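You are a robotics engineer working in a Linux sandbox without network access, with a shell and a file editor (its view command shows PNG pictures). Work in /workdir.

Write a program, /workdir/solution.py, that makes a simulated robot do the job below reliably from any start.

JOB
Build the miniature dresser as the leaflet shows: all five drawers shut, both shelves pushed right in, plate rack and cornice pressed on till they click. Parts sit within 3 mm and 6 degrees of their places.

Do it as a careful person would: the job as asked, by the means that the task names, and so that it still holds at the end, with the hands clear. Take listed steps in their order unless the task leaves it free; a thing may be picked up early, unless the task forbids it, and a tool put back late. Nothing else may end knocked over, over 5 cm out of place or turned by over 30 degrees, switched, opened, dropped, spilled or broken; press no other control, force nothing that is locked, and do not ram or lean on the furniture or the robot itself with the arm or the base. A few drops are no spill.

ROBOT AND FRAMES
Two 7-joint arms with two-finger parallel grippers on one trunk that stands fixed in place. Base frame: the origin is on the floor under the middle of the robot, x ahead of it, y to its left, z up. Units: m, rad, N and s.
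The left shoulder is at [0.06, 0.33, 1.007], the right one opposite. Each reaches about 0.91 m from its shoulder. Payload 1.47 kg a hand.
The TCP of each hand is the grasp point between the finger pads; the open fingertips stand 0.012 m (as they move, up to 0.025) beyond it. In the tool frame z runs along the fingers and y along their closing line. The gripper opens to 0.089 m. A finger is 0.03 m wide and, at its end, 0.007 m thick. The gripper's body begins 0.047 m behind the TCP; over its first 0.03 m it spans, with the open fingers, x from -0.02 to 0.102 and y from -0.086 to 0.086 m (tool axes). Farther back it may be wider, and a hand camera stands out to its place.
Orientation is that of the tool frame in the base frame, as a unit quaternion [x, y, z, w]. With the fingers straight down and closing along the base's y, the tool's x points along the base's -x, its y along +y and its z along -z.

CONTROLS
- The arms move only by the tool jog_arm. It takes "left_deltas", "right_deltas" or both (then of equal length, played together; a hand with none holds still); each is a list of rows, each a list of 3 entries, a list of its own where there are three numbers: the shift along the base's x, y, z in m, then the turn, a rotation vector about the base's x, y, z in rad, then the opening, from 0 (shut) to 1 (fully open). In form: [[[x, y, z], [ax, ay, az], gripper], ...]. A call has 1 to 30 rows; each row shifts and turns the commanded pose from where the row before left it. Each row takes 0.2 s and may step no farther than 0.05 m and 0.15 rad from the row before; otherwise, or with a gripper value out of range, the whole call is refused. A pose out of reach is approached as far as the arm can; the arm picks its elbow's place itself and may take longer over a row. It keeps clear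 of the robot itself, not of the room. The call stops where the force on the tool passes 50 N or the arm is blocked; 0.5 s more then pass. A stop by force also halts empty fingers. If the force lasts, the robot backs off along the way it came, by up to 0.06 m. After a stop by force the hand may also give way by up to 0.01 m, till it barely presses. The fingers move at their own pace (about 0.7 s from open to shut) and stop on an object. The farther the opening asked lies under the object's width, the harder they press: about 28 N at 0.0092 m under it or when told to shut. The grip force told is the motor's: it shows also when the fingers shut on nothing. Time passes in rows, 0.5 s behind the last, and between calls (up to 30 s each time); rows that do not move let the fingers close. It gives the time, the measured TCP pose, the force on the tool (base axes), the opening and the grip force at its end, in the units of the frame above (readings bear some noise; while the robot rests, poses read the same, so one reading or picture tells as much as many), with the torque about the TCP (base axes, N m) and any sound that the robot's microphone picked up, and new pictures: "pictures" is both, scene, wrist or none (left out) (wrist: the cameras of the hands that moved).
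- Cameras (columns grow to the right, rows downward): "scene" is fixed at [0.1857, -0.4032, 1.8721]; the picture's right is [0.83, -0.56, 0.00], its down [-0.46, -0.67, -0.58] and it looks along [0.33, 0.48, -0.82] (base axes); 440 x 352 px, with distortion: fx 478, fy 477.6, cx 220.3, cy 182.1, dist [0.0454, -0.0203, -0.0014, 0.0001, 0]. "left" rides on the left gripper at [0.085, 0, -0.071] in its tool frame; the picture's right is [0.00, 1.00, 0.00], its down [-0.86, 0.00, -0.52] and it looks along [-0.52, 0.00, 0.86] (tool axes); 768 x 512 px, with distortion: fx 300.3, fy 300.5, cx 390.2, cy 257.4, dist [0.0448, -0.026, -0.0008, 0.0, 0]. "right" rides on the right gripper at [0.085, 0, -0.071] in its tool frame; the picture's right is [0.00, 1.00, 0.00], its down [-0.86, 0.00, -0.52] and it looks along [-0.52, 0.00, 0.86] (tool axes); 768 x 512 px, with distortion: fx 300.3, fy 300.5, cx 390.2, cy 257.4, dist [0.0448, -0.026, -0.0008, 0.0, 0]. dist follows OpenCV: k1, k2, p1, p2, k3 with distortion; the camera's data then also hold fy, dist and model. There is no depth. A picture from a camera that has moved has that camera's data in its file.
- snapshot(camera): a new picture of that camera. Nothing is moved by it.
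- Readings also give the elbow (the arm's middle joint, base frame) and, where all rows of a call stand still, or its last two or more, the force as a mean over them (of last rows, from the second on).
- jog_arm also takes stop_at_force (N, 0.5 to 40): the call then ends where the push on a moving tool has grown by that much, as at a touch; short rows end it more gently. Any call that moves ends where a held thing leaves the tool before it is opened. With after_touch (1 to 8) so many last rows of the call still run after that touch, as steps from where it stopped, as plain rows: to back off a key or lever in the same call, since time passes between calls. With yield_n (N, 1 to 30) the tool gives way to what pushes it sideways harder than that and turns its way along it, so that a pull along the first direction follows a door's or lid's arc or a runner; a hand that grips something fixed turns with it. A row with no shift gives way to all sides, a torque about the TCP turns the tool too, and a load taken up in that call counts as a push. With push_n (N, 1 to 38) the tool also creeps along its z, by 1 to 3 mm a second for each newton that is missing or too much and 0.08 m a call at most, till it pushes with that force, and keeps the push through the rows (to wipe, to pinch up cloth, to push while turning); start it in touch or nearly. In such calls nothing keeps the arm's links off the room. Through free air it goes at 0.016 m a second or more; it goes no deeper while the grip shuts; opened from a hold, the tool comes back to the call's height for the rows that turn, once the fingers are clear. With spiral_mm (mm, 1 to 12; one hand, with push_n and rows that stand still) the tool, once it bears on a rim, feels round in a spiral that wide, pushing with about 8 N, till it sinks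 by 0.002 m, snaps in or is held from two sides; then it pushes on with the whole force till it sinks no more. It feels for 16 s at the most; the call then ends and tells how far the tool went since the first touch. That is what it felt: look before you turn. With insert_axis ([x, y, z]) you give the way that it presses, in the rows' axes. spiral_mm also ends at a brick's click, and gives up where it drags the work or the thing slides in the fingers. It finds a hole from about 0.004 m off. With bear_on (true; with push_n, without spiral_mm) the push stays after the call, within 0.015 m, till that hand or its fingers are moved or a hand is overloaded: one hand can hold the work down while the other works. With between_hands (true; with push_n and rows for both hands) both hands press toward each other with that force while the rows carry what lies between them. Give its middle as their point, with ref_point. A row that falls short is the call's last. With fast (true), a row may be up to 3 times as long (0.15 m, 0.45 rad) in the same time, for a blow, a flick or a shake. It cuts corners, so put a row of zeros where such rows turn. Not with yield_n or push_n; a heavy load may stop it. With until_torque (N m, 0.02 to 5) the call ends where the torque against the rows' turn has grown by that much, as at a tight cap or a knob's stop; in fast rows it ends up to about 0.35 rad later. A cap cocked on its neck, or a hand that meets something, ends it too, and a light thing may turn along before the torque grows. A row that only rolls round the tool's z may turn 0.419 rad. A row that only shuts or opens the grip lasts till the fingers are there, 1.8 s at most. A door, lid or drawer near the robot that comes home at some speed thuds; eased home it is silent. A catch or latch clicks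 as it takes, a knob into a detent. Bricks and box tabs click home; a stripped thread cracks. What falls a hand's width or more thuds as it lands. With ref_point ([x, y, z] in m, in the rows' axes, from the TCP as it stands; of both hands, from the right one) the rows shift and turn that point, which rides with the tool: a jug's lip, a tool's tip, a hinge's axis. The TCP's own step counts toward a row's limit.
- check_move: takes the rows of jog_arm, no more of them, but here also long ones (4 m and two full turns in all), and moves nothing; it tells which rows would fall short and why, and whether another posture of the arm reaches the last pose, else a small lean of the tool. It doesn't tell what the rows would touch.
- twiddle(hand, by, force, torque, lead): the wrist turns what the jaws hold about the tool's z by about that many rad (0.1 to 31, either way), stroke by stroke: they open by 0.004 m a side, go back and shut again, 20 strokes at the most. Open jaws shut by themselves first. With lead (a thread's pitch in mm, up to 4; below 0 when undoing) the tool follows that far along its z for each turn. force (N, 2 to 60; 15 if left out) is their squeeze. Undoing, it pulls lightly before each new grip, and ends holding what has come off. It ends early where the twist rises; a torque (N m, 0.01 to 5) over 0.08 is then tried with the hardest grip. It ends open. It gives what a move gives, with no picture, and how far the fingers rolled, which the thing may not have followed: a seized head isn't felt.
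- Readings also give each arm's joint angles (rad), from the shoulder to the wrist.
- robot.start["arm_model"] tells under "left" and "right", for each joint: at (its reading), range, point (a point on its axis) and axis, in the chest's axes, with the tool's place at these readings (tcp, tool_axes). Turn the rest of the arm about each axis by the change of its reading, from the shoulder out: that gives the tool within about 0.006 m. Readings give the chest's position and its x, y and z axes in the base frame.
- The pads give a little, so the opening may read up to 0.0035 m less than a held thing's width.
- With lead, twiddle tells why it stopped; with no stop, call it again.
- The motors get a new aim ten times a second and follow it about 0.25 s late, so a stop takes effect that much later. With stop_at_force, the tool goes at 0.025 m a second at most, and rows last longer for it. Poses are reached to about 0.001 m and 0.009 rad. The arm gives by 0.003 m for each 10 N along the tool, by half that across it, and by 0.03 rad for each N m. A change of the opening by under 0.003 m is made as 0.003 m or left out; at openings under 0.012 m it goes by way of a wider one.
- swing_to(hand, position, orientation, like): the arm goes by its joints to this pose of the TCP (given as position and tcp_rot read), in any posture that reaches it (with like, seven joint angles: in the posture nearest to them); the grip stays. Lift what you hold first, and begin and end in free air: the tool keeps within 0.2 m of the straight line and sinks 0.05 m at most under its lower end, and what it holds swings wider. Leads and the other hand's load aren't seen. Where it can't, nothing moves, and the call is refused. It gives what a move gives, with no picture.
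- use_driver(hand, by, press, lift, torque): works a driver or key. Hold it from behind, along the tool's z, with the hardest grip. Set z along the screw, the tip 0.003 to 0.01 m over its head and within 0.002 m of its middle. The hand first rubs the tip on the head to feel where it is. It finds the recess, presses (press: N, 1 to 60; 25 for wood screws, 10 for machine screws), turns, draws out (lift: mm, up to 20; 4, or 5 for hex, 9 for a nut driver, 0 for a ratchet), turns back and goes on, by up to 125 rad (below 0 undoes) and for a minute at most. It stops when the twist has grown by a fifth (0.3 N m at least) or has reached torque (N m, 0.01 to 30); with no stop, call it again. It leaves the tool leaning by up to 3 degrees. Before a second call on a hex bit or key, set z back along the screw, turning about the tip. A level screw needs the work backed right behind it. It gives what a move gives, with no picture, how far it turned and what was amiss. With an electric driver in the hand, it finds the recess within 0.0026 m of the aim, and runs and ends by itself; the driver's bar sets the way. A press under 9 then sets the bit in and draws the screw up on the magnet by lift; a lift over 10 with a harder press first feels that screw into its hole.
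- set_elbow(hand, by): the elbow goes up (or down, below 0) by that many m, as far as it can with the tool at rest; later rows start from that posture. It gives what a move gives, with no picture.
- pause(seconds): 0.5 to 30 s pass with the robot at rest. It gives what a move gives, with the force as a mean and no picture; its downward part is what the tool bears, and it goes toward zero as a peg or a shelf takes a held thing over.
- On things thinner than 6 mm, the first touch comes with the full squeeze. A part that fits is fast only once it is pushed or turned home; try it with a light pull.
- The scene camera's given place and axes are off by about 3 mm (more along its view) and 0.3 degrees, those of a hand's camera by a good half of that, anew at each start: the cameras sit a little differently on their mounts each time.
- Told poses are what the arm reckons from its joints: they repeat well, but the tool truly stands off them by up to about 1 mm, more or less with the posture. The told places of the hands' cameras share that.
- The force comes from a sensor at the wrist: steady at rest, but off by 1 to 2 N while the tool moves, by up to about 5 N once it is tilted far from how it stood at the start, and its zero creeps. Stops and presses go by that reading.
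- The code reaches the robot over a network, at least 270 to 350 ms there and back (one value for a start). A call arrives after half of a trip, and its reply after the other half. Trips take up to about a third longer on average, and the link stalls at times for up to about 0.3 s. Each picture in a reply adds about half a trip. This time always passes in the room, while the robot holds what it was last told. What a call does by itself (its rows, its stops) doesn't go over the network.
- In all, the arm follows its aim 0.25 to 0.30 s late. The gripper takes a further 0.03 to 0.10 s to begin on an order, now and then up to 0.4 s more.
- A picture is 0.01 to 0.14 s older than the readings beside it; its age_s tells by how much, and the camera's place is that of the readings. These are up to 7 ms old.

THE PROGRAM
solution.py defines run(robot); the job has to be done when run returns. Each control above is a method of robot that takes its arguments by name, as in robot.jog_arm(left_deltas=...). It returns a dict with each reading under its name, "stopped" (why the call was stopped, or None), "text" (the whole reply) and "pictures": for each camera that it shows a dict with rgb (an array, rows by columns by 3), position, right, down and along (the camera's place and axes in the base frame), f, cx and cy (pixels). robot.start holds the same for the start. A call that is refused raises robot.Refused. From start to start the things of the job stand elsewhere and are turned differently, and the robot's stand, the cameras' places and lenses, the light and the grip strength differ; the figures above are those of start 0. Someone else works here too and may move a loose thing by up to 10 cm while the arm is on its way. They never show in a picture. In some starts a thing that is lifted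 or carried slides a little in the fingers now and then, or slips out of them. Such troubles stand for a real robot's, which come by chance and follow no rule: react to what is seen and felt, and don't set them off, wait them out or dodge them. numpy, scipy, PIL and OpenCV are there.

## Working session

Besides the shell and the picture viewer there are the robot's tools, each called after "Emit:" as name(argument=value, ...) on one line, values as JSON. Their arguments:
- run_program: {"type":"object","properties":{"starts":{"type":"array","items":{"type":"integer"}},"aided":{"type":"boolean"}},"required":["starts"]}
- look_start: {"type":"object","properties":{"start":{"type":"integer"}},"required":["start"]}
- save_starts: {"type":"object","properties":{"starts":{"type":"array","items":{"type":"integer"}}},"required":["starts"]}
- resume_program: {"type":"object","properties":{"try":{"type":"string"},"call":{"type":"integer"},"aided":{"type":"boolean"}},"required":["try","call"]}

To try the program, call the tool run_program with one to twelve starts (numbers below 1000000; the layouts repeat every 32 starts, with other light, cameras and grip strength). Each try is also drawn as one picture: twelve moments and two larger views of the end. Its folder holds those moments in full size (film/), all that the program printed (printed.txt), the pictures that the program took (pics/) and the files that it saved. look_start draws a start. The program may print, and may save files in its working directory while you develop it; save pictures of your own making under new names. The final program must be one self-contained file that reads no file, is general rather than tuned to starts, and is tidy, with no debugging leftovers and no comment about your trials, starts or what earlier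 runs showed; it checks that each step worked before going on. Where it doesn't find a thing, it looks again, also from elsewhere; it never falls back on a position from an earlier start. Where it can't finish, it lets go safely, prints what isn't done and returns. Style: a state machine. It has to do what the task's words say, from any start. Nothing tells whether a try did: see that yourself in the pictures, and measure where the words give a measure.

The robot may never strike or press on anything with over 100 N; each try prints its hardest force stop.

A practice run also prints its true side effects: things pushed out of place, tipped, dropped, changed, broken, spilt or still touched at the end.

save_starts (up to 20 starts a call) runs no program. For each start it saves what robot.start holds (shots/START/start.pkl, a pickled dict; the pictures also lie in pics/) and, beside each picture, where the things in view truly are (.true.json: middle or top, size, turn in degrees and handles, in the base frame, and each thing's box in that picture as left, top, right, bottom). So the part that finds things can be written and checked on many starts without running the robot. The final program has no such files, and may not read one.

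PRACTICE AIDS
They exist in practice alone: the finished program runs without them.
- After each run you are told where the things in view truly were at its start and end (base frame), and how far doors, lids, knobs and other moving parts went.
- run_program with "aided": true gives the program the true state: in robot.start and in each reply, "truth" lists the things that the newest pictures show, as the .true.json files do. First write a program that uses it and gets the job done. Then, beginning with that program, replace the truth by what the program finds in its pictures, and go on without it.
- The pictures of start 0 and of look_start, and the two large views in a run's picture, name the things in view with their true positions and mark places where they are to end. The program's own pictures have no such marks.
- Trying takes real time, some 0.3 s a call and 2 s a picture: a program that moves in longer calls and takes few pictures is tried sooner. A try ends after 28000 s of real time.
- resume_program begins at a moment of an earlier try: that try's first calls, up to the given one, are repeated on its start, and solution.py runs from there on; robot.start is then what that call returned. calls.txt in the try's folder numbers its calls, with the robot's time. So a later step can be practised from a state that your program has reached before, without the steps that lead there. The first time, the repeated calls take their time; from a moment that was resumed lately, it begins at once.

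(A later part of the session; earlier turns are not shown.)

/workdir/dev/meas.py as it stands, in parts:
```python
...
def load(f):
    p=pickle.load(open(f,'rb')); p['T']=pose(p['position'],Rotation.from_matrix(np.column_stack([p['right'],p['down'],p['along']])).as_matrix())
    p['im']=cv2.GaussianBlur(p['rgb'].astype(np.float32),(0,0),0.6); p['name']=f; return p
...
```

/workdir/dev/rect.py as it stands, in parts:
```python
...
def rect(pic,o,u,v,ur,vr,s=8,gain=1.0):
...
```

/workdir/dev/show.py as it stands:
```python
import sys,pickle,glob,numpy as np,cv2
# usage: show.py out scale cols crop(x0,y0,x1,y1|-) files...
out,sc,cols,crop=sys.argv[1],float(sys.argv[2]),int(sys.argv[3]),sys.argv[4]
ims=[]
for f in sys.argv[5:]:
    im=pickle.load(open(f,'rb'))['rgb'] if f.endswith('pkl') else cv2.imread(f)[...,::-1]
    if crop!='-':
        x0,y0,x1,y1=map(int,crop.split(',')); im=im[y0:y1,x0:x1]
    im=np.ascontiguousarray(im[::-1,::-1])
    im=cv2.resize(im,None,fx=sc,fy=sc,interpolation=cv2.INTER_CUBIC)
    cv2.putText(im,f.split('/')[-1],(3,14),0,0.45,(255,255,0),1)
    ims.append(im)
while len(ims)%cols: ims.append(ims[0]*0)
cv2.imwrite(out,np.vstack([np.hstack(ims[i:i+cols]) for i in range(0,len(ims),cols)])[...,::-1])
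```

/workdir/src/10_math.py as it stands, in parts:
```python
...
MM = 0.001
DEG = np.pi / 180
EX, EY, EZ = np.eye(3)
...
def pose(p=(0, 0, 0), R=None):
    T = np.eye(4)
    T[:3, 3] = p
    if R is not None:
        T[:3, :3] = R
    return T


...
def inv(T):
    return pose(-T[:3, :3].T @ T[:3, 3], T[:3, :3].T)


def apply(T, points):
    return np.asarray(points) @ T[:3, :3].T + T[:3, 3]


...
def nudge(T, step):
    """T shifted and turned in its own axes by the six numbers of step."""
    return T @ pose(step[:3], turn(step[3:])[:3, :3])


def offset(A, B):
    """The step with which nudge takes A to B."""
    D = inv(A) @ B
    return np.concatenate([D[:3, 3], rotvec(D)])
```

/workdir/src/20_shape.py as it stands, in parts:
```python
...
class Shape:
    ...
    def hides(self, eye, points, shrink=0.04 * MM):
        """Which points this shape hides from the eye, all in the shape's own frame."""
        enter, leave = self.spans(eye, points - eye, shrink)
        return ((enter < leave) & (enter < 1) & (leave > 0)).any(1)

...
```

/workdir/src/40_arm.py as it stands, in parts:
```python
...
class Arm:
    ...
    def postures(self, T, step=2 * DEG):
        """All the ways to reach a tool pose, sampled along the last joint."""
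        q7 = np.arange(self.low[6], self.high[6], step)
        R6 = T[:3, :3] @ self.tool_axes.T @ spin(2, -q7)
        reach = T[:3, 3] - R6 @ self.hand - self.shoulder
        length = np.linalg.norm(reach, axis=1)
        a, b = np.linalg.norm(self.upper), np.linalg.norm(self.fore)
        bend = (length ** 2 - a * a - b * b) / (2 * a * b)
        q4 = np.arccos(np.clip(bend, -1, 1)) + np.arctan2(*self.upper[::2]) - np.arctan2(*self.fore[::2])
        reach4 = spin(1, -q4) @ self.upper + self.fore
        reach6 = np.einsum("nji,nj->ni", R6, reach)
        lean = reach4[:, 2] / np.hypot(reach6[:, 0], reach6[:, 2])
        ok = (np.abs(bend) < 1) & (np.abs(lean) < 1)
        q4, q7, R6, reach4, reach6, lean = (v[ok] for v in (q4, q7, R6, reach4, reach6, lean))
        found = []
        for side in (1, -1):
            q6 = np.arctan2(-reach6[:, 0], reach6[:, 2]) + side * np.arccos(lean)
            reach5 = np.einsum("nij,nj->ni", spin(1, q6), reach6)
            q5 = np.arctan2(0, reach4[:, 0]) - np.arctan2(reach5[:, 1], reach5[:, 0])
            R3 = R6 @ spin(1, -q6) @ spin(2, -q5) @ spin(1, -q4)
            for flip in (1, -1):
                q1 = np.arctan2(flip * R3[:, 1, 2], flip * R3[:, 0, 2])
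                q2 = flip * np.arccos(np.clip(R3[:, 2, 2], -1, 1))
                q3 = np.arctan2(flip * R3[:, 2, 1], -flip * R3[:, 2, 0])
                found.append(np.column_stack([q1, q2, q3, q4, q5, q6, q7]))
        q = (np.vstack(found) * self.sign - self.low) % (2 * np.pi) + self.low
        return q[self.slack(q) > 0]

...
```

```bash
cd /workdir; cat $(ls -d runs/* | tail -1)/printed.txt | cut -c1-260
```

```text
swing right 2.3 None dq [-0.0149  0.029  -0.0009  0.0039  0.0212 -0.0189 -0.0156] [-0.0134  0.2232  0.8     1.9321  0.5177  1.6209]
time: 2.3
left_position: [0.4245, 0.2551, 1.0813]
left_tcp_rot: [0.001, 1.0, 0.0, 0.0]
left_ft_force: [0.0, 0.0, -0.3]
left_ft_torque: [0.01, 0.0, 0.0]
left_gripper_width: 0.0888
left_gripper_force: 0.0
left_joint angles: [1.288, -0.588, -0.798, 2.051, -0.408, 1.529, -2.543]
left_elbow: [0.059, 0.4671, 1.271]
right_position: [0.4499, -0.1498, 0.9992]
right_tcp_rot: [-0.258, 0.966, -0.001, 0.0]
right_ft_force: [-0.8, -0.2, 0.0]
right_ft_torque: [0.03, -0.08, 0.0]
right_gripper_width: 0.0888
right_gripper_force: 0.0
right_joint angles: [1.965, -0.707, -1.213, 2.068, -0.667, 1.408, -2.686]
right_elbow: [0.173, -0.474, 1.242]
chest position: [0.0001, -0.0001, 1.0071]
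chest axes: [[1.0, 0.0001, 0.0], [-0.0001, 1.0, 0.0], [0.0, 0.0, 1.0]]
[ 0.      0.     -0.1     1.9326  0.5178  3.5539]
[ 0.      0.     -0.1     1.9326  0.5178  3.5539]
[ 0.      0.     -0.1     1.9326  0.5178  3.5539]
{'stopped': None, 'text': 'every row is in reach', 'every row is in reach': '', 'pictures': {}}
jog [ True] [ 2.6766 -0.8216 -1.8497  1.5027 -0.7931  1.4153 -2.8015] [ 0.0044 -0.0054 -0.0003 -0.0107  0.0021  0.0087 -0.0085] [-0.1232 -0.1866  0.     -5.4184  4.7618 -4.694 ]
    [ 0.1    -0.1732  0.     -6.3152  0.3791 -4.694 ] [-0.0006 -0.0044  0.0027 -0.0037  0.0011  0.0017 -0.0065]
    [ 0.0134 -0.2232  0.     -6.3152  0.3791 -4.694 ] [-0.0006 -0.0044  0.0027 -0.0037  0.0011  0.0017 -0.0065]
jog [ True] [ 2.6739 -0.8942 -1.9156  1.606  -0.8721  1.2813 -2.7554] [-0.0019 -0.0078  0.0096  0.     -0.0149  0.0047  0.0104] [-0.4964  0.0598 -0.3     2.9683 -3.3474  3.5539]
    [-0.1     0.1732 -0.1     2.9683 -3.3474  3.5539] [-0.0049 -0.0078  0.0116  0.003  -0.0149  0.0037  0.0114]
    [-0.15    0.2598 -0.1     2.9683 -3.3474  3.5539] [-0.0049 -0.0078  0.0116  0.003  -0.0149  0.0037  0.0114]
short right [ 0.6  -0.1   0.95] 0.0465 0.921
jog [ True] [ 2.642  -0.9845 -1.669   1.484  -0.9781  1.5374 -4.1169] [ 0.013  -0.4605  0.344   0.05   -0.4759  0.2796  1.0519] [ -0.6664   0.0767  46.5      4.5833  -0.6797 921.0076]
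    [  0.2563  -0.1195  46.6      3.5656   5.0922 921.0063] [ 0.013  -0.4575  0.343   0.048  -0.4759  0.2826  1.0539]
    [  0.1624  -0.1537  46.6      3.5656   5.0922 921.0063] [ 0.013  -0.4575  0.343   0.048  -0.4759  0.2826  1.0539]
short right [0.5  0.   0.95] 0.1481 2.143
jog [ True] [ 2.8341 -1.4354 -1.2025  1.6286 -1.4042  1.9266 -4.9068] [-0.1441 -0.1196 -0.0125 -0.0926 -0.1688  0.0024  1.8528] [  99.4      99.3      46.8       2.4405    4.8809 2142.7354]
    [  99.6      99.6      46.5       2.4425    4.8849 2144.4917] [-0.1441 -0.1176 -0.0125 -0.0946 -0.1668  0.0024  1.8528]
    [  99.6      99.6      46.5       0.        7.3274 2144.4883] [-0.1441 -0.1176 -0.0125 -0.0946 -0.1668  0.0024  1.8528]
short right [ 0.5  -0.1   0.95] 0.1099 2.272
jog [ True] [ 2.1928 -1.2591 -1.3018  2.6008 -2.1758  1.5804 -4.5478] [ 0.4972 -0.2939  0.0868 -1.0668  0.6048  0.3486  1.4938] [   14.6857    -0.4      108.9346 -1054.8905  -567.7048  1930.9641]
    [   14.6857    -0.4      108.9346 -1054.8905  -567.7048  1930.9641] [ 0.4972 -0.2939  0.0868 -1.0668  0.6048  0.3486  1.4938]
    [   14.6857    -0.4      108.9346 -1054.8905  -567.7048  1930.9641] [ 0.4972 -0.2939  0.0868 -1.0668  0.6048  0.3486  1.4938]
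short right [0.52 0.06 0.9 ] 0.1758 0.67
jog [ True] [ 3.0281 -1.5231 -1.2519  1.4517 -1.5601  1.8929 -3.4695] [-0.3351 -0.0289  0.0359  0.0843 -0.0109  0.0341  0.4095] [164.7119 -61.3188  -3.4      5.606    3.1801 669.4769]
    [164.7223 -61.4183  -3.4      5.606    3.1801 669.4769] [-0.3371 -0.0289  0.0359  0.0843 -0.0109  0.0341  0.4095]
    [164.8218 -61.4078  -3.4      5.606    3.1801 669.4769] [-0.3371 -0.0289  0.0359  0.0843 -0.0109  0.0341  0.4095]
time: 35.6
left_position: [0.4244, 0.2552, 1.0814]
left_tcp_rot: [0.001, 1.0, 0.0, 0.0]
left_ft_force: [-0.2, -0.2, -0.4]
left_mean force: [-0.17, -0.19, -0.4]
left_ft_torque: [0.02, -0.03, 0.0]
left_gripper_width: 0.0888
left_gripper_force: 0.0
left_joint angles: [1.286, -0.588, -0.798, 2.051, -0.408, 1.531, -2.545]
left_elbow: [0.059, 0.4671, 1.271]
right_position: [0.5196, 0.059, 0.7593]
right_tcp_rot: [-0.482, 0.876, -0.003, 0.001]
right_ft_force: [-0.4, 0.0, 0.1]
right_mean force: [-0.37, -0.01, 0.1]
right_ft_torque: [-0.01, -0.05, -0.01]
right_gripper_width: 0.0279
right_gripper_force: 27.4
right_joint angles: [2.955, -1.672, -1.477, 1.557, -1.679, 1.667, -2.786]
right_elbow: [0.3572, -0.3329, 0.9822]
right joints allow a turn about the tool's z of: [5.934, -0.175]
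chest position: [0.0001, -0.0001, 1.0071]
chest axes: [[1.0, 0.0, 0.0], [0.0, 1.0, 0.0], [0.0, 0.0, 1.0]]
swing right 6.7 None dq [-0.0216 -0.0165  0.0327 -0.0003 -0.0185  0.0043  0.0141] [ 0.1     0.     -0.3    -0.     -2.8289 -0.    ]
swing left 6.6 None dq [-0.1001 -0.0238  0.1237 -0.0039 -0.0372  0.0121  0.0261] [ 0.2867 -0.2266 -0.3094  1.6894 -1.7443  1.0254]
swing left 3.2 None dq [-0.0499  0.0172  0.0415 -0.0124 -0.018  -0.0149  0.026 ] [0.0854 0.2595 0.2688 2.9585 2.6745 0.4807]
swing left 6.1 None dq [-0.0423  0.0088  0.0441  0.0029  0.0032  0.0055  0.0195] [ 0.4776  0.1131 -0.3248 -1.84    0.6259 -3.6356]
swing right 2.1 None dq [-0.0356 -0.0335  0.0577 -0.0003 -0.0385  0.0073  0.0277] [0.     0.     0.3    0.     0.     0.0254]
swing right 2.4 None dq [-0.0396 -0.0355  0.0627 -0.0003 -0.0425  0.0093  0.0311] [-0.3157 -0.0189  0.2     0.2611  1.9834  3.0393]
swing right 2.4 None dq [-0.0446 -0.0405  0.0697 -0.0023 -0.0475  0.0113  0.0335] [-0.0866 -0.05    0.1    -1.9316 -0.5176 -0.3111]
swing right 2.4 None dq [-0.0606 -0.0585  0.0957 -0.0003 -0.0665  0.0133  0.0509] [ 0.1932 -0.0518  0.3    -4.0215  1.9558  1.9954]
swing left 6.9 None dq [-0.0115  0.0022  0.007   0.0011  0.0071 -0.0061 -0.0038] [-0.0915 -0.0382 -0.1048  0.6281 -1.2736 -4.2202]
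swing right 2.4 None dq [ 0.0134  0.0095 -0.0193  0.0007  0.0135 -0.0027 -0.0085] [-0.2464 -0.3732  0.3     1.9316  0.5176 -0.3111]
swing right 2.5 None dq [-0.0376 -0.0325  0.0577 -0.0003 -0.0375  0.0073  0.0241] [-0.0448  0.2191  0.3     0.2609  1.9819 -1.1877]
swing right 2.3 None dq [ 0.0204  0.0145 -0.0283  0.0007  0.0165 -0.0047 -0.0103] [-0.3232  0.1598  0.3     0.      0.      1.7566]
```

```bash
cd /workdir; ls runs/007_start0/*.pkl | xargs -n1 basename | tr '\n' ' '; python3 dev/show.py dev/v/a.png 0.66 3 - runs/007_start0/p00[1-2]*.pkl runs/007_start0/p00[5-9]*.pkl runs/007_start0/p01[0-4]*.pkl;  python3 dev/show.py dev/v/b.png 1.2 3 170,0,610,330 runs/006_start0/p00[1-6]*.pkl
```

```text
p001_pre.pkl p002_hold.pkl p003_hold.pkl p004_corn.pkl p005_corn.pkl p006_corn.pkl p007_corn.pkl p008_corn.pkl p009_corn.pkl p010_corn.pkl p011_hand.pkl p012_hand.pkl p013_hand.pkl p014_hand.pkl p015_scene.pkl 
```

View /workdir/dev/v/a.png

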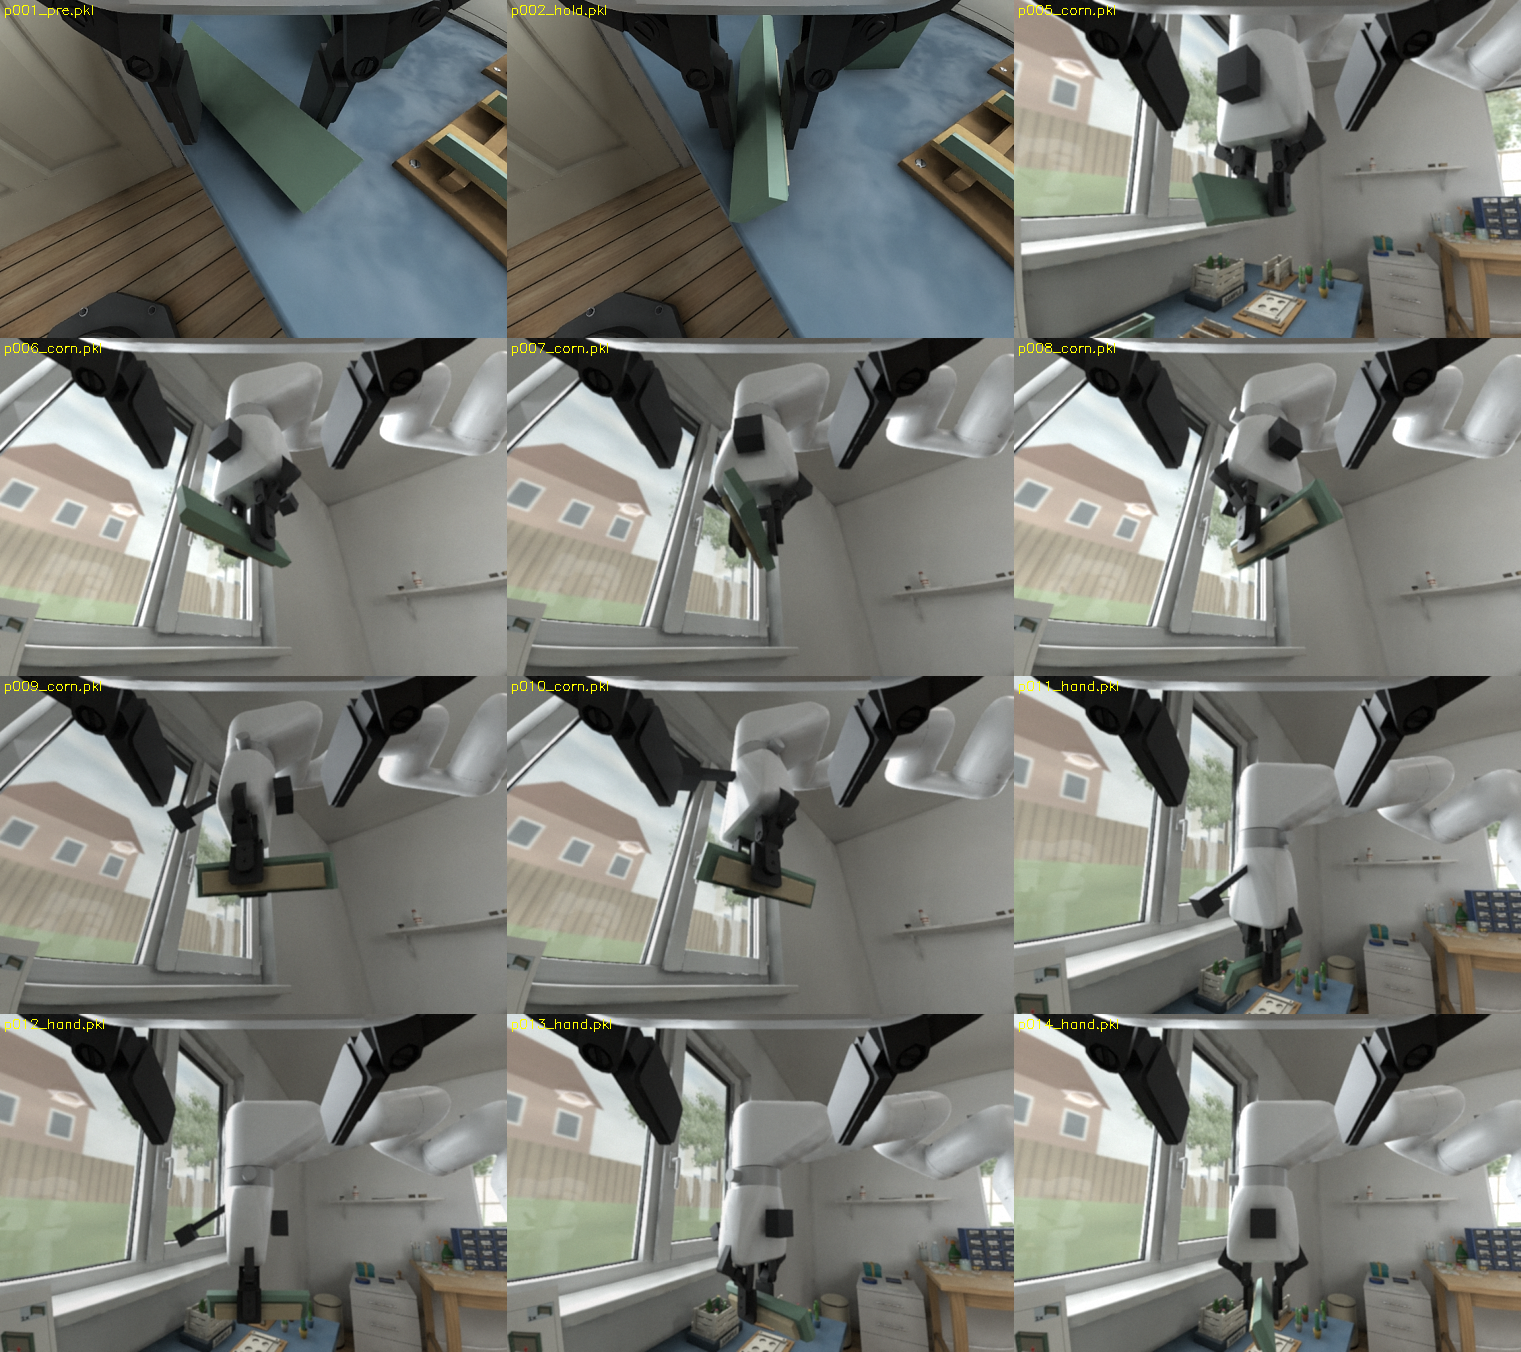

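View /workdir/dev/v/b.png

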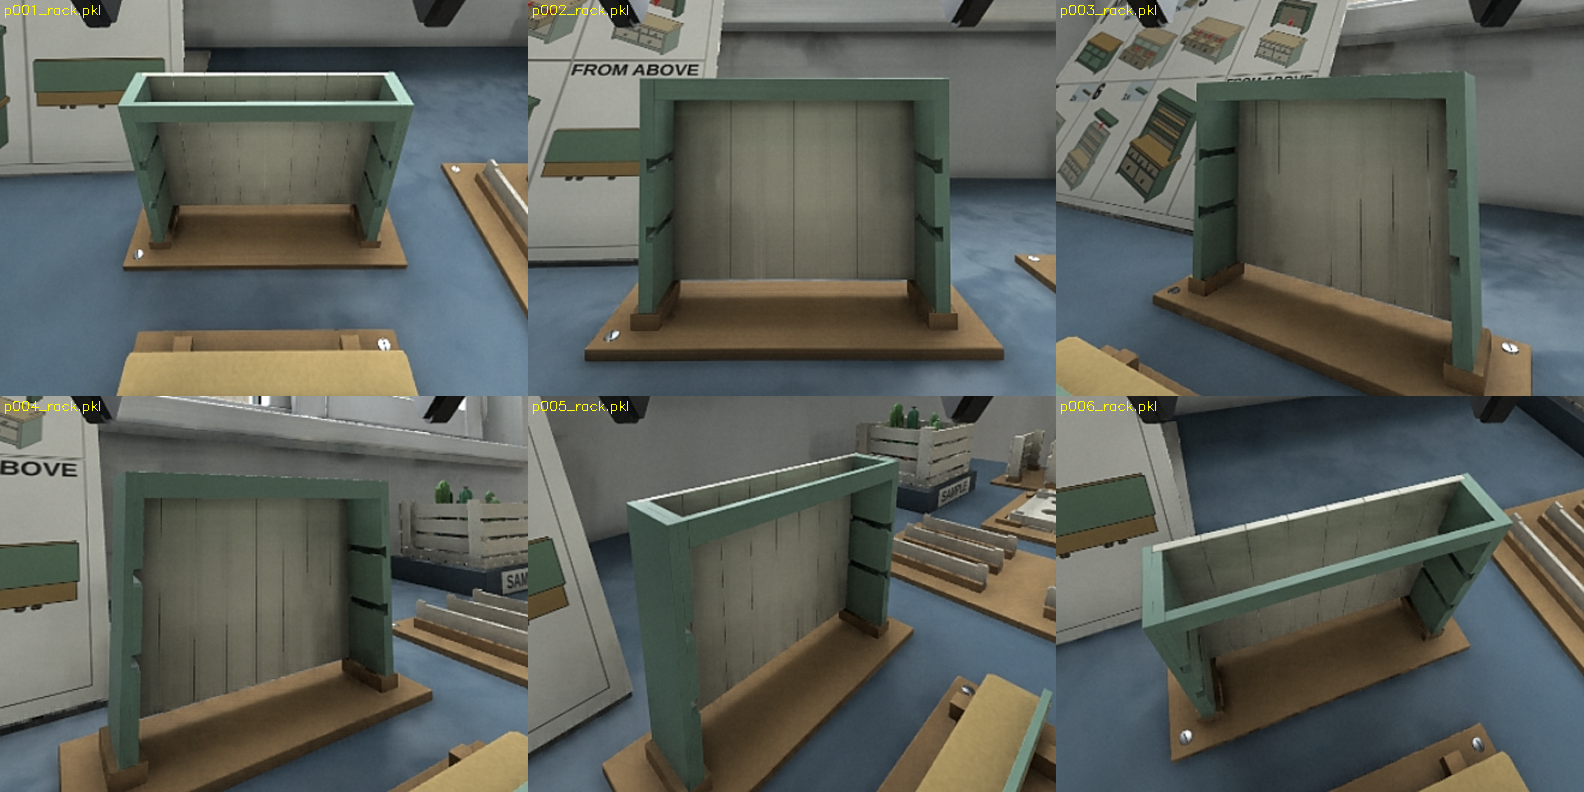

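```bash
cd /workdir; cat > dev/r2.py <<'E'
exec(open('/workdir/dev/meas.py').read())
sys.path.insert(0,'dev'); from rect import rect
def tool(p,h): s=p['state']; return pose(s[h+'_position'],Rotation.from_quat(s[h+'_tcp_rot']).as_matrix())
A=load('runs/007_start0/p012_hand.pkl'); T=tool(A,'right')
a=rect(A,T[:3,3],T[:3,0],-T[:3,2],(-110,130),(-40,320),s=2.5,gain=1.4)
B=load('runs/007_start0/p014_hand.pkl'); T=tool(B,'right')
b=rect(B,T[:3,3],T[:3,1],-T[:3,2],(-110,130),(-40,320),s=2.5,gain=1.4)
cv2.imwrite('dev/v/a.png',np.hstack([a,b])[...,::-1])
print(apply(inv(T),B['position']))
c=np.array([0.74,-0.065,0.742]); ex=-EY; ey=EX
P=lambda n:load(f'runs/006_start0/p00{n}_rack.pkl')
a=rect(P(2),c-ey*0.014,ex,EZ,(-72,72),(-10,102),s=6,gain=1.5)
b=rect(P(4),c+ex*0.058,ey,EZ,(-22,22),(-10,102),s=6,gain=1.8)
d=rect(P(3),c-ex*0.058,ey,EZ,(-22,22),(-10,102),s=6,gain=1.8)
e=rect(P(6),c+EZ*0.096,ex,ey,(-72,160),(-20,20),s=6)
cv2.imwrite('dev/v/b.png',np.vstack([np.hstack([a,b,d]),e])[...,::-1])
E
python3 dev/r2.py
```

```text
[-0.29931024  0.00034657 -0.1099    ]
```

View /workdir/dev/v/a.png

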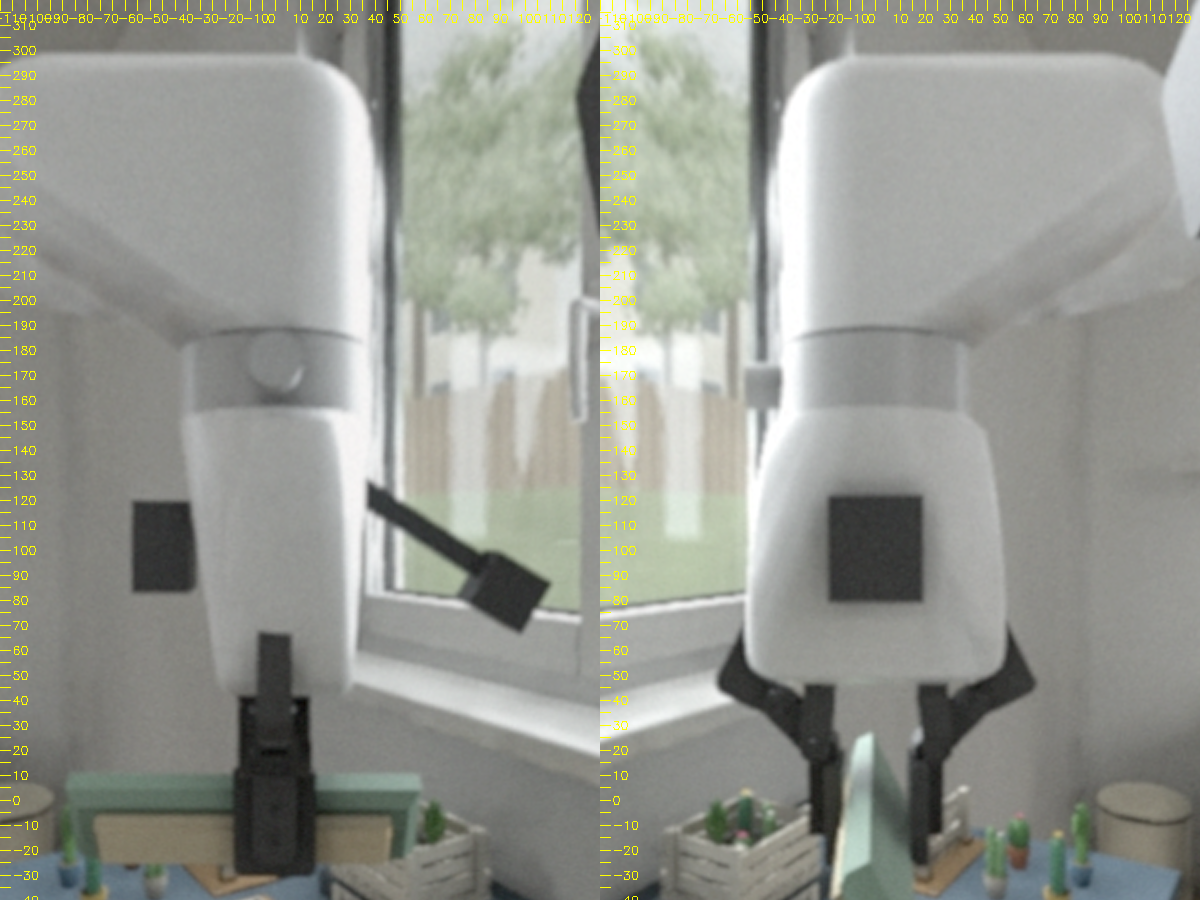

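View /workdir/dev/v/b.png

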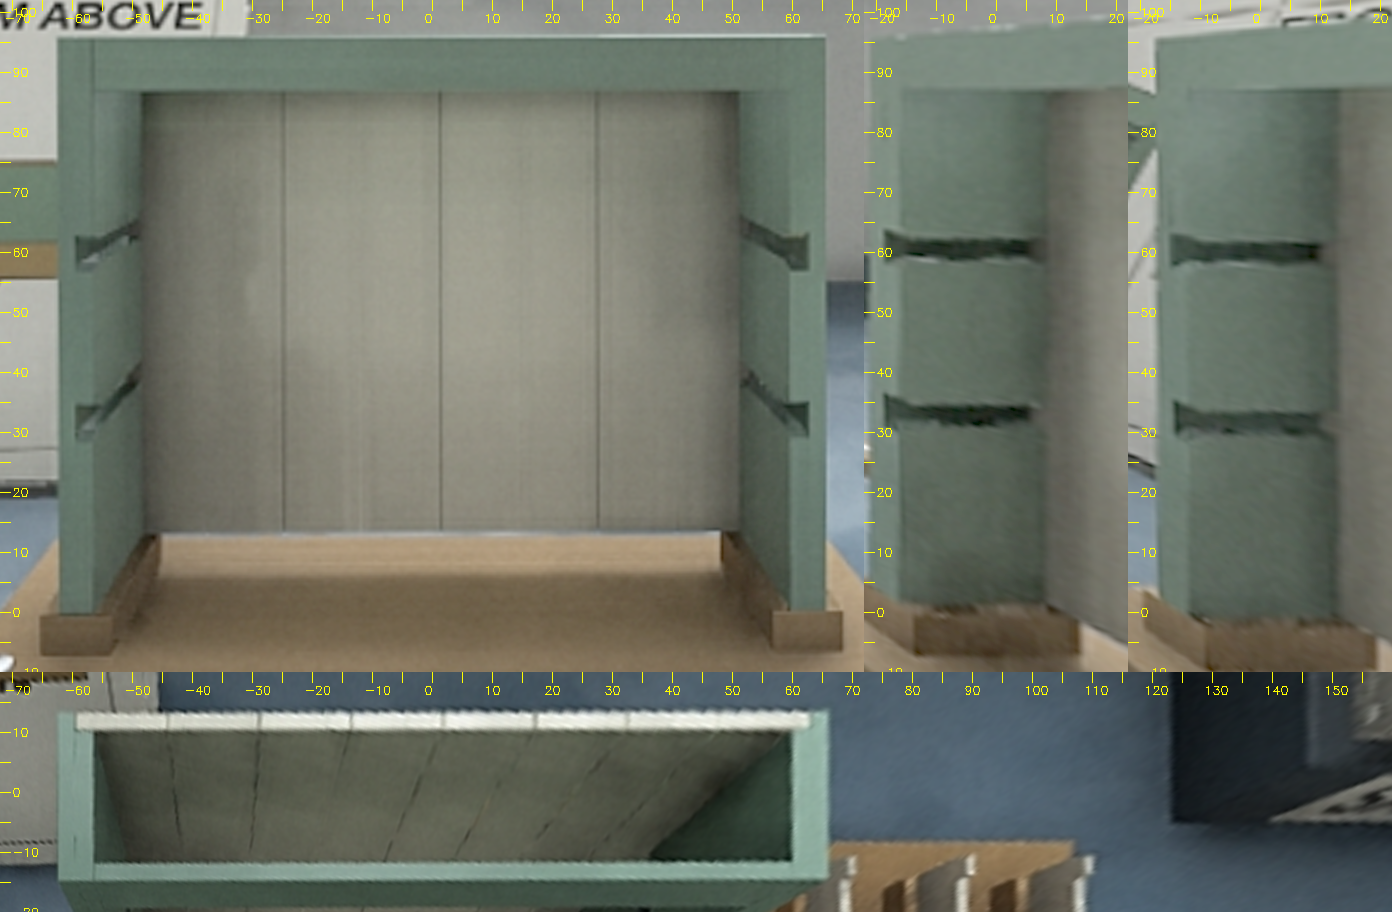

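```bash
cd /workdir; cat > src/30_fit.py <<'E'
# ---------------------------------------------------------------- fitting shapes to pictures

class View:
    """A picture with its camera, and with the hands as they stood when it was taken."""

    def __init__(self, picture, camera, tools=None, screens=()):
        self.image = cv2.GaussianBlur(np.asarray(picture["rgb"], np.float32), (0, 0), 0.6)
        self.focus = np.array([picture["f"], picture.get("fy", picture["f"])])
        self.centre = np.array([picture["cx"], picture["cy"]])
        self.dist = picture.get("dist", np.zeros(5))
        self.camera, self.tools, self.screens = camera, tools, list(screens)
        steps = np.linalg.norm(self.image[::4, 1:] - self.image[::4, :-1], axis=2)
        self.grain = max(1.0, float(np.median(steps)))

    def pixels(self, q):
        """Where points in the camera's frame fall in the picture."""
        depth = np.maximum(q[..., 2], 1e-6)
        x, y = q[..., 0] / depth, q[..., 1] / depth
        k1, k2, p1, p2, k3 = self.dist
        r2 = x * x + y * y
        near = np.minimum(r2, 2.2)
        swell = 1 + near * (k1 + near * (k2 + near * k3))
        return np.stack([x * swell + 2 * p1 * x * y + p2 * (near + 2 * x * x),
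                         y * swell + p1 * (near + 2 * y * y) + 2 * p2 * x * y], -1) * self.focus + self.centre

    def inside(self, q, border=4):
        uv = self.pixels(q)
        size = np.array(self.image.shape[1::-1])
        return ((q[..., 2] > 0.02) & (np.hypot(q[..., 0], q[..., 1]) < 1.4 * q[..., 2])
                & (uv > border).all(-1) & (uv < size - 1 - border).all(-1))

    def shows(self, points, things=()):
        """Which points of the room are in the picture, and hidden by no hand and no given thing."""
        seen = self.inside(apply(inv(self.camera), points))
        for shape, T in self.screens + [(thing.shape, thing.pose_in(self)) for thing in things]:
            if seen.any():
                back = inv(T)
                seen[seen] = ~shape.hides(apply(back, self.camera[:3, 3]), apply(back, points[seen]))
        return seen

    def sample(self, uv):
        uv = np.atleast_3d(uv).astype(np.float32) if uv.ndim == 3 else uv[None].astype(np.float32)
        return cv2.remap(self.image, uv[..., 0], uv[..., 1], cv2.INTER_CUBIC, borderMode=cv2.BORDER_REPLICATE)

    def colours(self, points):
        if not len(points):
            return np.zeros((0, 3))
        return np.maximum(self.sample(self.pixels(apply(inv(self.camera), points)))[0], 1)


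class Thing:
    """A shape and its pose: in the room, or in the tool's frame while a hand holds it."""

    def __init__(self, shape, T, hand=None, name=""):
        self.shape, self.T, self.hand, self.name = shape, T, hand, name

    def pose_in(self, view):
        return view.tools[self.hand] @ self.T if self.hand else self.T

    def at(self, T):
        return Thing(self.shape, T, self.hand, self.name)


class Trace:
    """The edge points of one thing that one view should show."""

    def __init__(self, thing, view, others=(), limit=700):
        self.thing, self.view = thing, view
        shape = thing.shape
        seen = view.shows(apply(thing.pose_in(view), shape.points), [thing, *others])
        self.points, self.dirs = shape.points[seen], shape.dirs[seen]
        self.place(view.camera)
        self.weight = np.clip(self.stretch / 500, 0, 1)
        a, b = cKDTree(self.uv).query_pairs(4.0, output_type="ndarray").T
        apart = np.abs(((self.uv[a] - self.uv[b]) * self.normal[a]).sum(1))
        crowded = (apart > 0.4) & (apart < 2.6) & (np.abs((self.normal[a] * self.normal[b]).sum(1)) > 0.95)
        self.weight[np.union1d(a[crowded], b[crowded])] *= 0.25
        some = slice(None, None, max(1, int(np.ceil(len(self.points) / limit))))
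        self.points, self.dirs, self.weight = self.points[some], self.dirs[some], self.weight[some]
        self.place(view.camera)

    def place(self, camera):
        """Projects the points; also how each moves across its edge as the thing or the camera moves."""
        M = inv(camera) @ self.thing.pose_in(self.view)
        q = apply(M, self.points)
        self.uv = self.view.pixels(q)
        slopes = np.stack([self.view.pixels(q + 1e-5 * e) - self.uv for e in np.eye(3)], 2) / 1e-5
        along = np.einsum("nij,nj->ni", slopes, self.dirs @ M[:3, :3].T)
        self.stretch = np.linalg.norm(along, axis=1) + 1e-9
        self.tangent = along / self.stretch[:, None]
        self.normal = self.tangent[:, ::-1] * (-1, 1)
        across = np.einsum("ni,nij->nj", self.normal, slopes)
        own = across @ M[:3, :3]
        self.by_thing = np.hstack([own, np.cross(self.points, own)])
        self.by_camera = -np.hstack([across, np.cross(q, across)])

    def edges(self, reach):
        """Looks across each edge, every half pixel: the offsets, and each step's place and strength."""
        offsets = np.arange(-reach - 1, reach + 1.1, 0.5)
        line = self.uv[:, None] + self.normal[:, None] * offsets[:, None]
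        profile = sum(self.view.sample(line + self.tangent[:, None] * s) for s in (-2, -0.7, 0.7, 2)) / 4
        slope = np.linalg.norm(profile[:, 2:] - profile[:, :-2], axis=2)
        before, here, after = slope[:, :-2], slope[:, 1:-1], slope[:, 2:]
        strength = np.where((here > before) & (here >= after), here ** 2 / (here ** 2 + (1.8 * self.view.grain) ** 2), 0)
        strength *= here > 0.35 * cv2.dilate(slope, np.ones((1, 11)))[:, 1:-1]
        fine = 0.25 * (before - after) / np.minimum(before - 2 * here + after, -1e-6)
        return offsets[2:-2], offsets[2:-2] + np.clip(fine, -0.25, 0.25), strength

    def match(self, reach):
        """For each point the offset of the likeliest edge, and its strength."""
        _, places, strength = self.edges(reach)
        best = (strength * np.exp(-0.5 * (places / (0.6 * reach)) ** 2)).argmax(1)
        rows = np.arange(len(best))
        return places[rows, best], strength[rows, best]


def traces_of(thing, views, others=(), limit=700):
    traces = [Trace(thing, view, [o for o in others if o is not thing], limit) for view in views]
    return [trace for trace in traces if len(trace.points) >= 6]


def support(thing, views, others=(), slack=0.9):
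    """The share of a thing's edges that the pictures show where they should be."""
    total = found = 0.0
    for trace in traces_of(thing, views, others, 400):
        places, strength = trace.match(2)
        found += (trace.weight * strength * np.exp(-0.5 * (places / slack) ** 2)).sum()
        total += trace.weight.sum()
    return found / (total + 4)


def search(thing, views, spread, others=(), count=1200):
    """Moves a thing, within the six spreads (own axes), to where most of its edges show."""
    traces = traces_of(thing, views, others, max(120, 500 // len(views)))
    if not traces:
        return
    rates = np.vstack([trace.by_thing for trace in traces]) * spread
    weight = np.concatenate([trace.weight for trace in traces])
    scale = max(1.0, np.sqrt((rates ** 2).sum(1).mean()))
    reach = int(min(45, np.percentile(np.abs(rates).sum(1), 90) + 3))
    peaks = np.vstack([trace.edges(reach)[2] for trace in traces]).astype(np.float32)
    random = np.random.default_rng(0)
    steps = random.uniform(-1, 1, (count, 6))
    steps[0] = 0
    for blur in (0.16 * scale, 0.09 * scale, 0.04 * scale, 0.0):
        blur = max(blur, 0.8)
        table = peaks.copy()
        for k in range(1, min(int(5 * blur) + 1, peaks.shape[1])):
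            fade = np.float32(np.exp(-0.5 * (k / 2 / blur) ** 2))
            table[:, k:] = np.maximum(table[:, k:], fade * peaks[:, :-k])
            table[:, :-k] = np.maximum(table[:, :-k], fade * peaks[:, k:])
        table = (table - table.mean(1, keepdims=True)) * weight[:, None]
        cells = np.clip(np.rint(2 * (steps @ rates.T + reach)).astype(int), 0, table.shape[1] - 1)
        scores = table[np.arange(len(table)), cells].sum(1)
        best = steps[np.argsort(-scores)[:count // 30]]
        steps = np.clip(np.vstack([best, np.repeat(best, 20, 0) + random.normal(0, blur / scale, (20 * len(best), 6))]), -1.2, 1.2)
    thing.T = nudge(thing.T, best[0] * spread)


def refine(things, views, spreads, others=(), priors=None, wobble=None, reaches=(3, 2, 1.5, 1.5)):
    """Fits the things together. Each is drawn toward its prior pose as its six spreads allow.

    With wobble, each camera may be off by that much (m). Returns each thing's remaining doubt.
    """
    priors = priors or [thing.T.copy() for thing in things]
    everything = [*things, *(other for other in others if other not in things)]
    n = len(things)
    stiffness = 1 / np.concatenate([*spreads, *[np.repeat([wobble or 1e-7, 2.5 * (wobble or 1e-7)], 3)] * len(views)]) ** 2
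    slips = np.zeros((len(views), 6))
    for i, reach in enumerate(reaches):
        if i in (0, 2):
            traces = [(k, trace) for k, thing in enumerate(things) for trace in traces_of(thing, views, everything)]
        H = np.diag(stiffness)
        g = stiffness * np.concatenate([*(offset(thing.T, prior) for thing, prior in zip(things, priors)), -slips.ravel()])
        rows = []
        for k, trace in traces:
            v = views.index(trace.view)
            trace.place(nudge(trace.view.camera, slips[v]))
            places, strength = trace.match(reach)
            weight = trace.weight * strength
            J = np.zeros((len(places), len(g)))
            J[:, 6 * k:6 * k + 6], J[:, 6 * (n + v):6 * (n + v) + 6] = trace.by_thing, trace.by_camera
            rows.append((J, places, weight * min(1, 60 / (weight.sum() + 1e-9)) / 0.35 ** 2))
        step, normal = np.zeros(len(g)), H
        if rows:
            J, places, weight = (np.concatenate(part) for part in zip(*rows))
            for _ in range(4):
                robust = weight / (1 + ((places - J @ step) / (reach / 3)) ** 2)
                normal = H + J.T @ (J * robust[:, None])
                step = np.linalg.solve(normal, g + J.T @ (robust * places))
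        for k, thing in enumerate(things):
            thing.T = nudge(thing.T, step[6 * k:6 * k + 6])
        slips += step[6 * n:].reshape(-1, 6)
    return np.sqrt(np.diag(np.linalg.inv(normal)))[:6 * n].reshape(n, 6)


def spread(mm, degrees):
    """Six spreads from shifts in mm and turns in degrees, each one number or three."""
    return np.concatenate([np.ones(3) * mm * MM, np.ones(3) * degrees * DEG]) + 1e-7


E
python3 dev/show.py dev/v/a.png 3.2 2 440,290,680,512 runs/004_start0/p003*.pkl runs/005_start19/p013*.pkl;python3 dev/show.py dev/v/b.png 3.2 2 270,270,510,512 runs/006_start0/p008*.pkl runs/007_start0/p003*.pkl; python3 -c "
import cv2,numpy as np
cv2.imwrite('dev/v/a.png',np.vstack([cv2.imread('dev/v/a.png'),cv2.imread('dev/v/b.png')]))"
```

```text
(no output)
```

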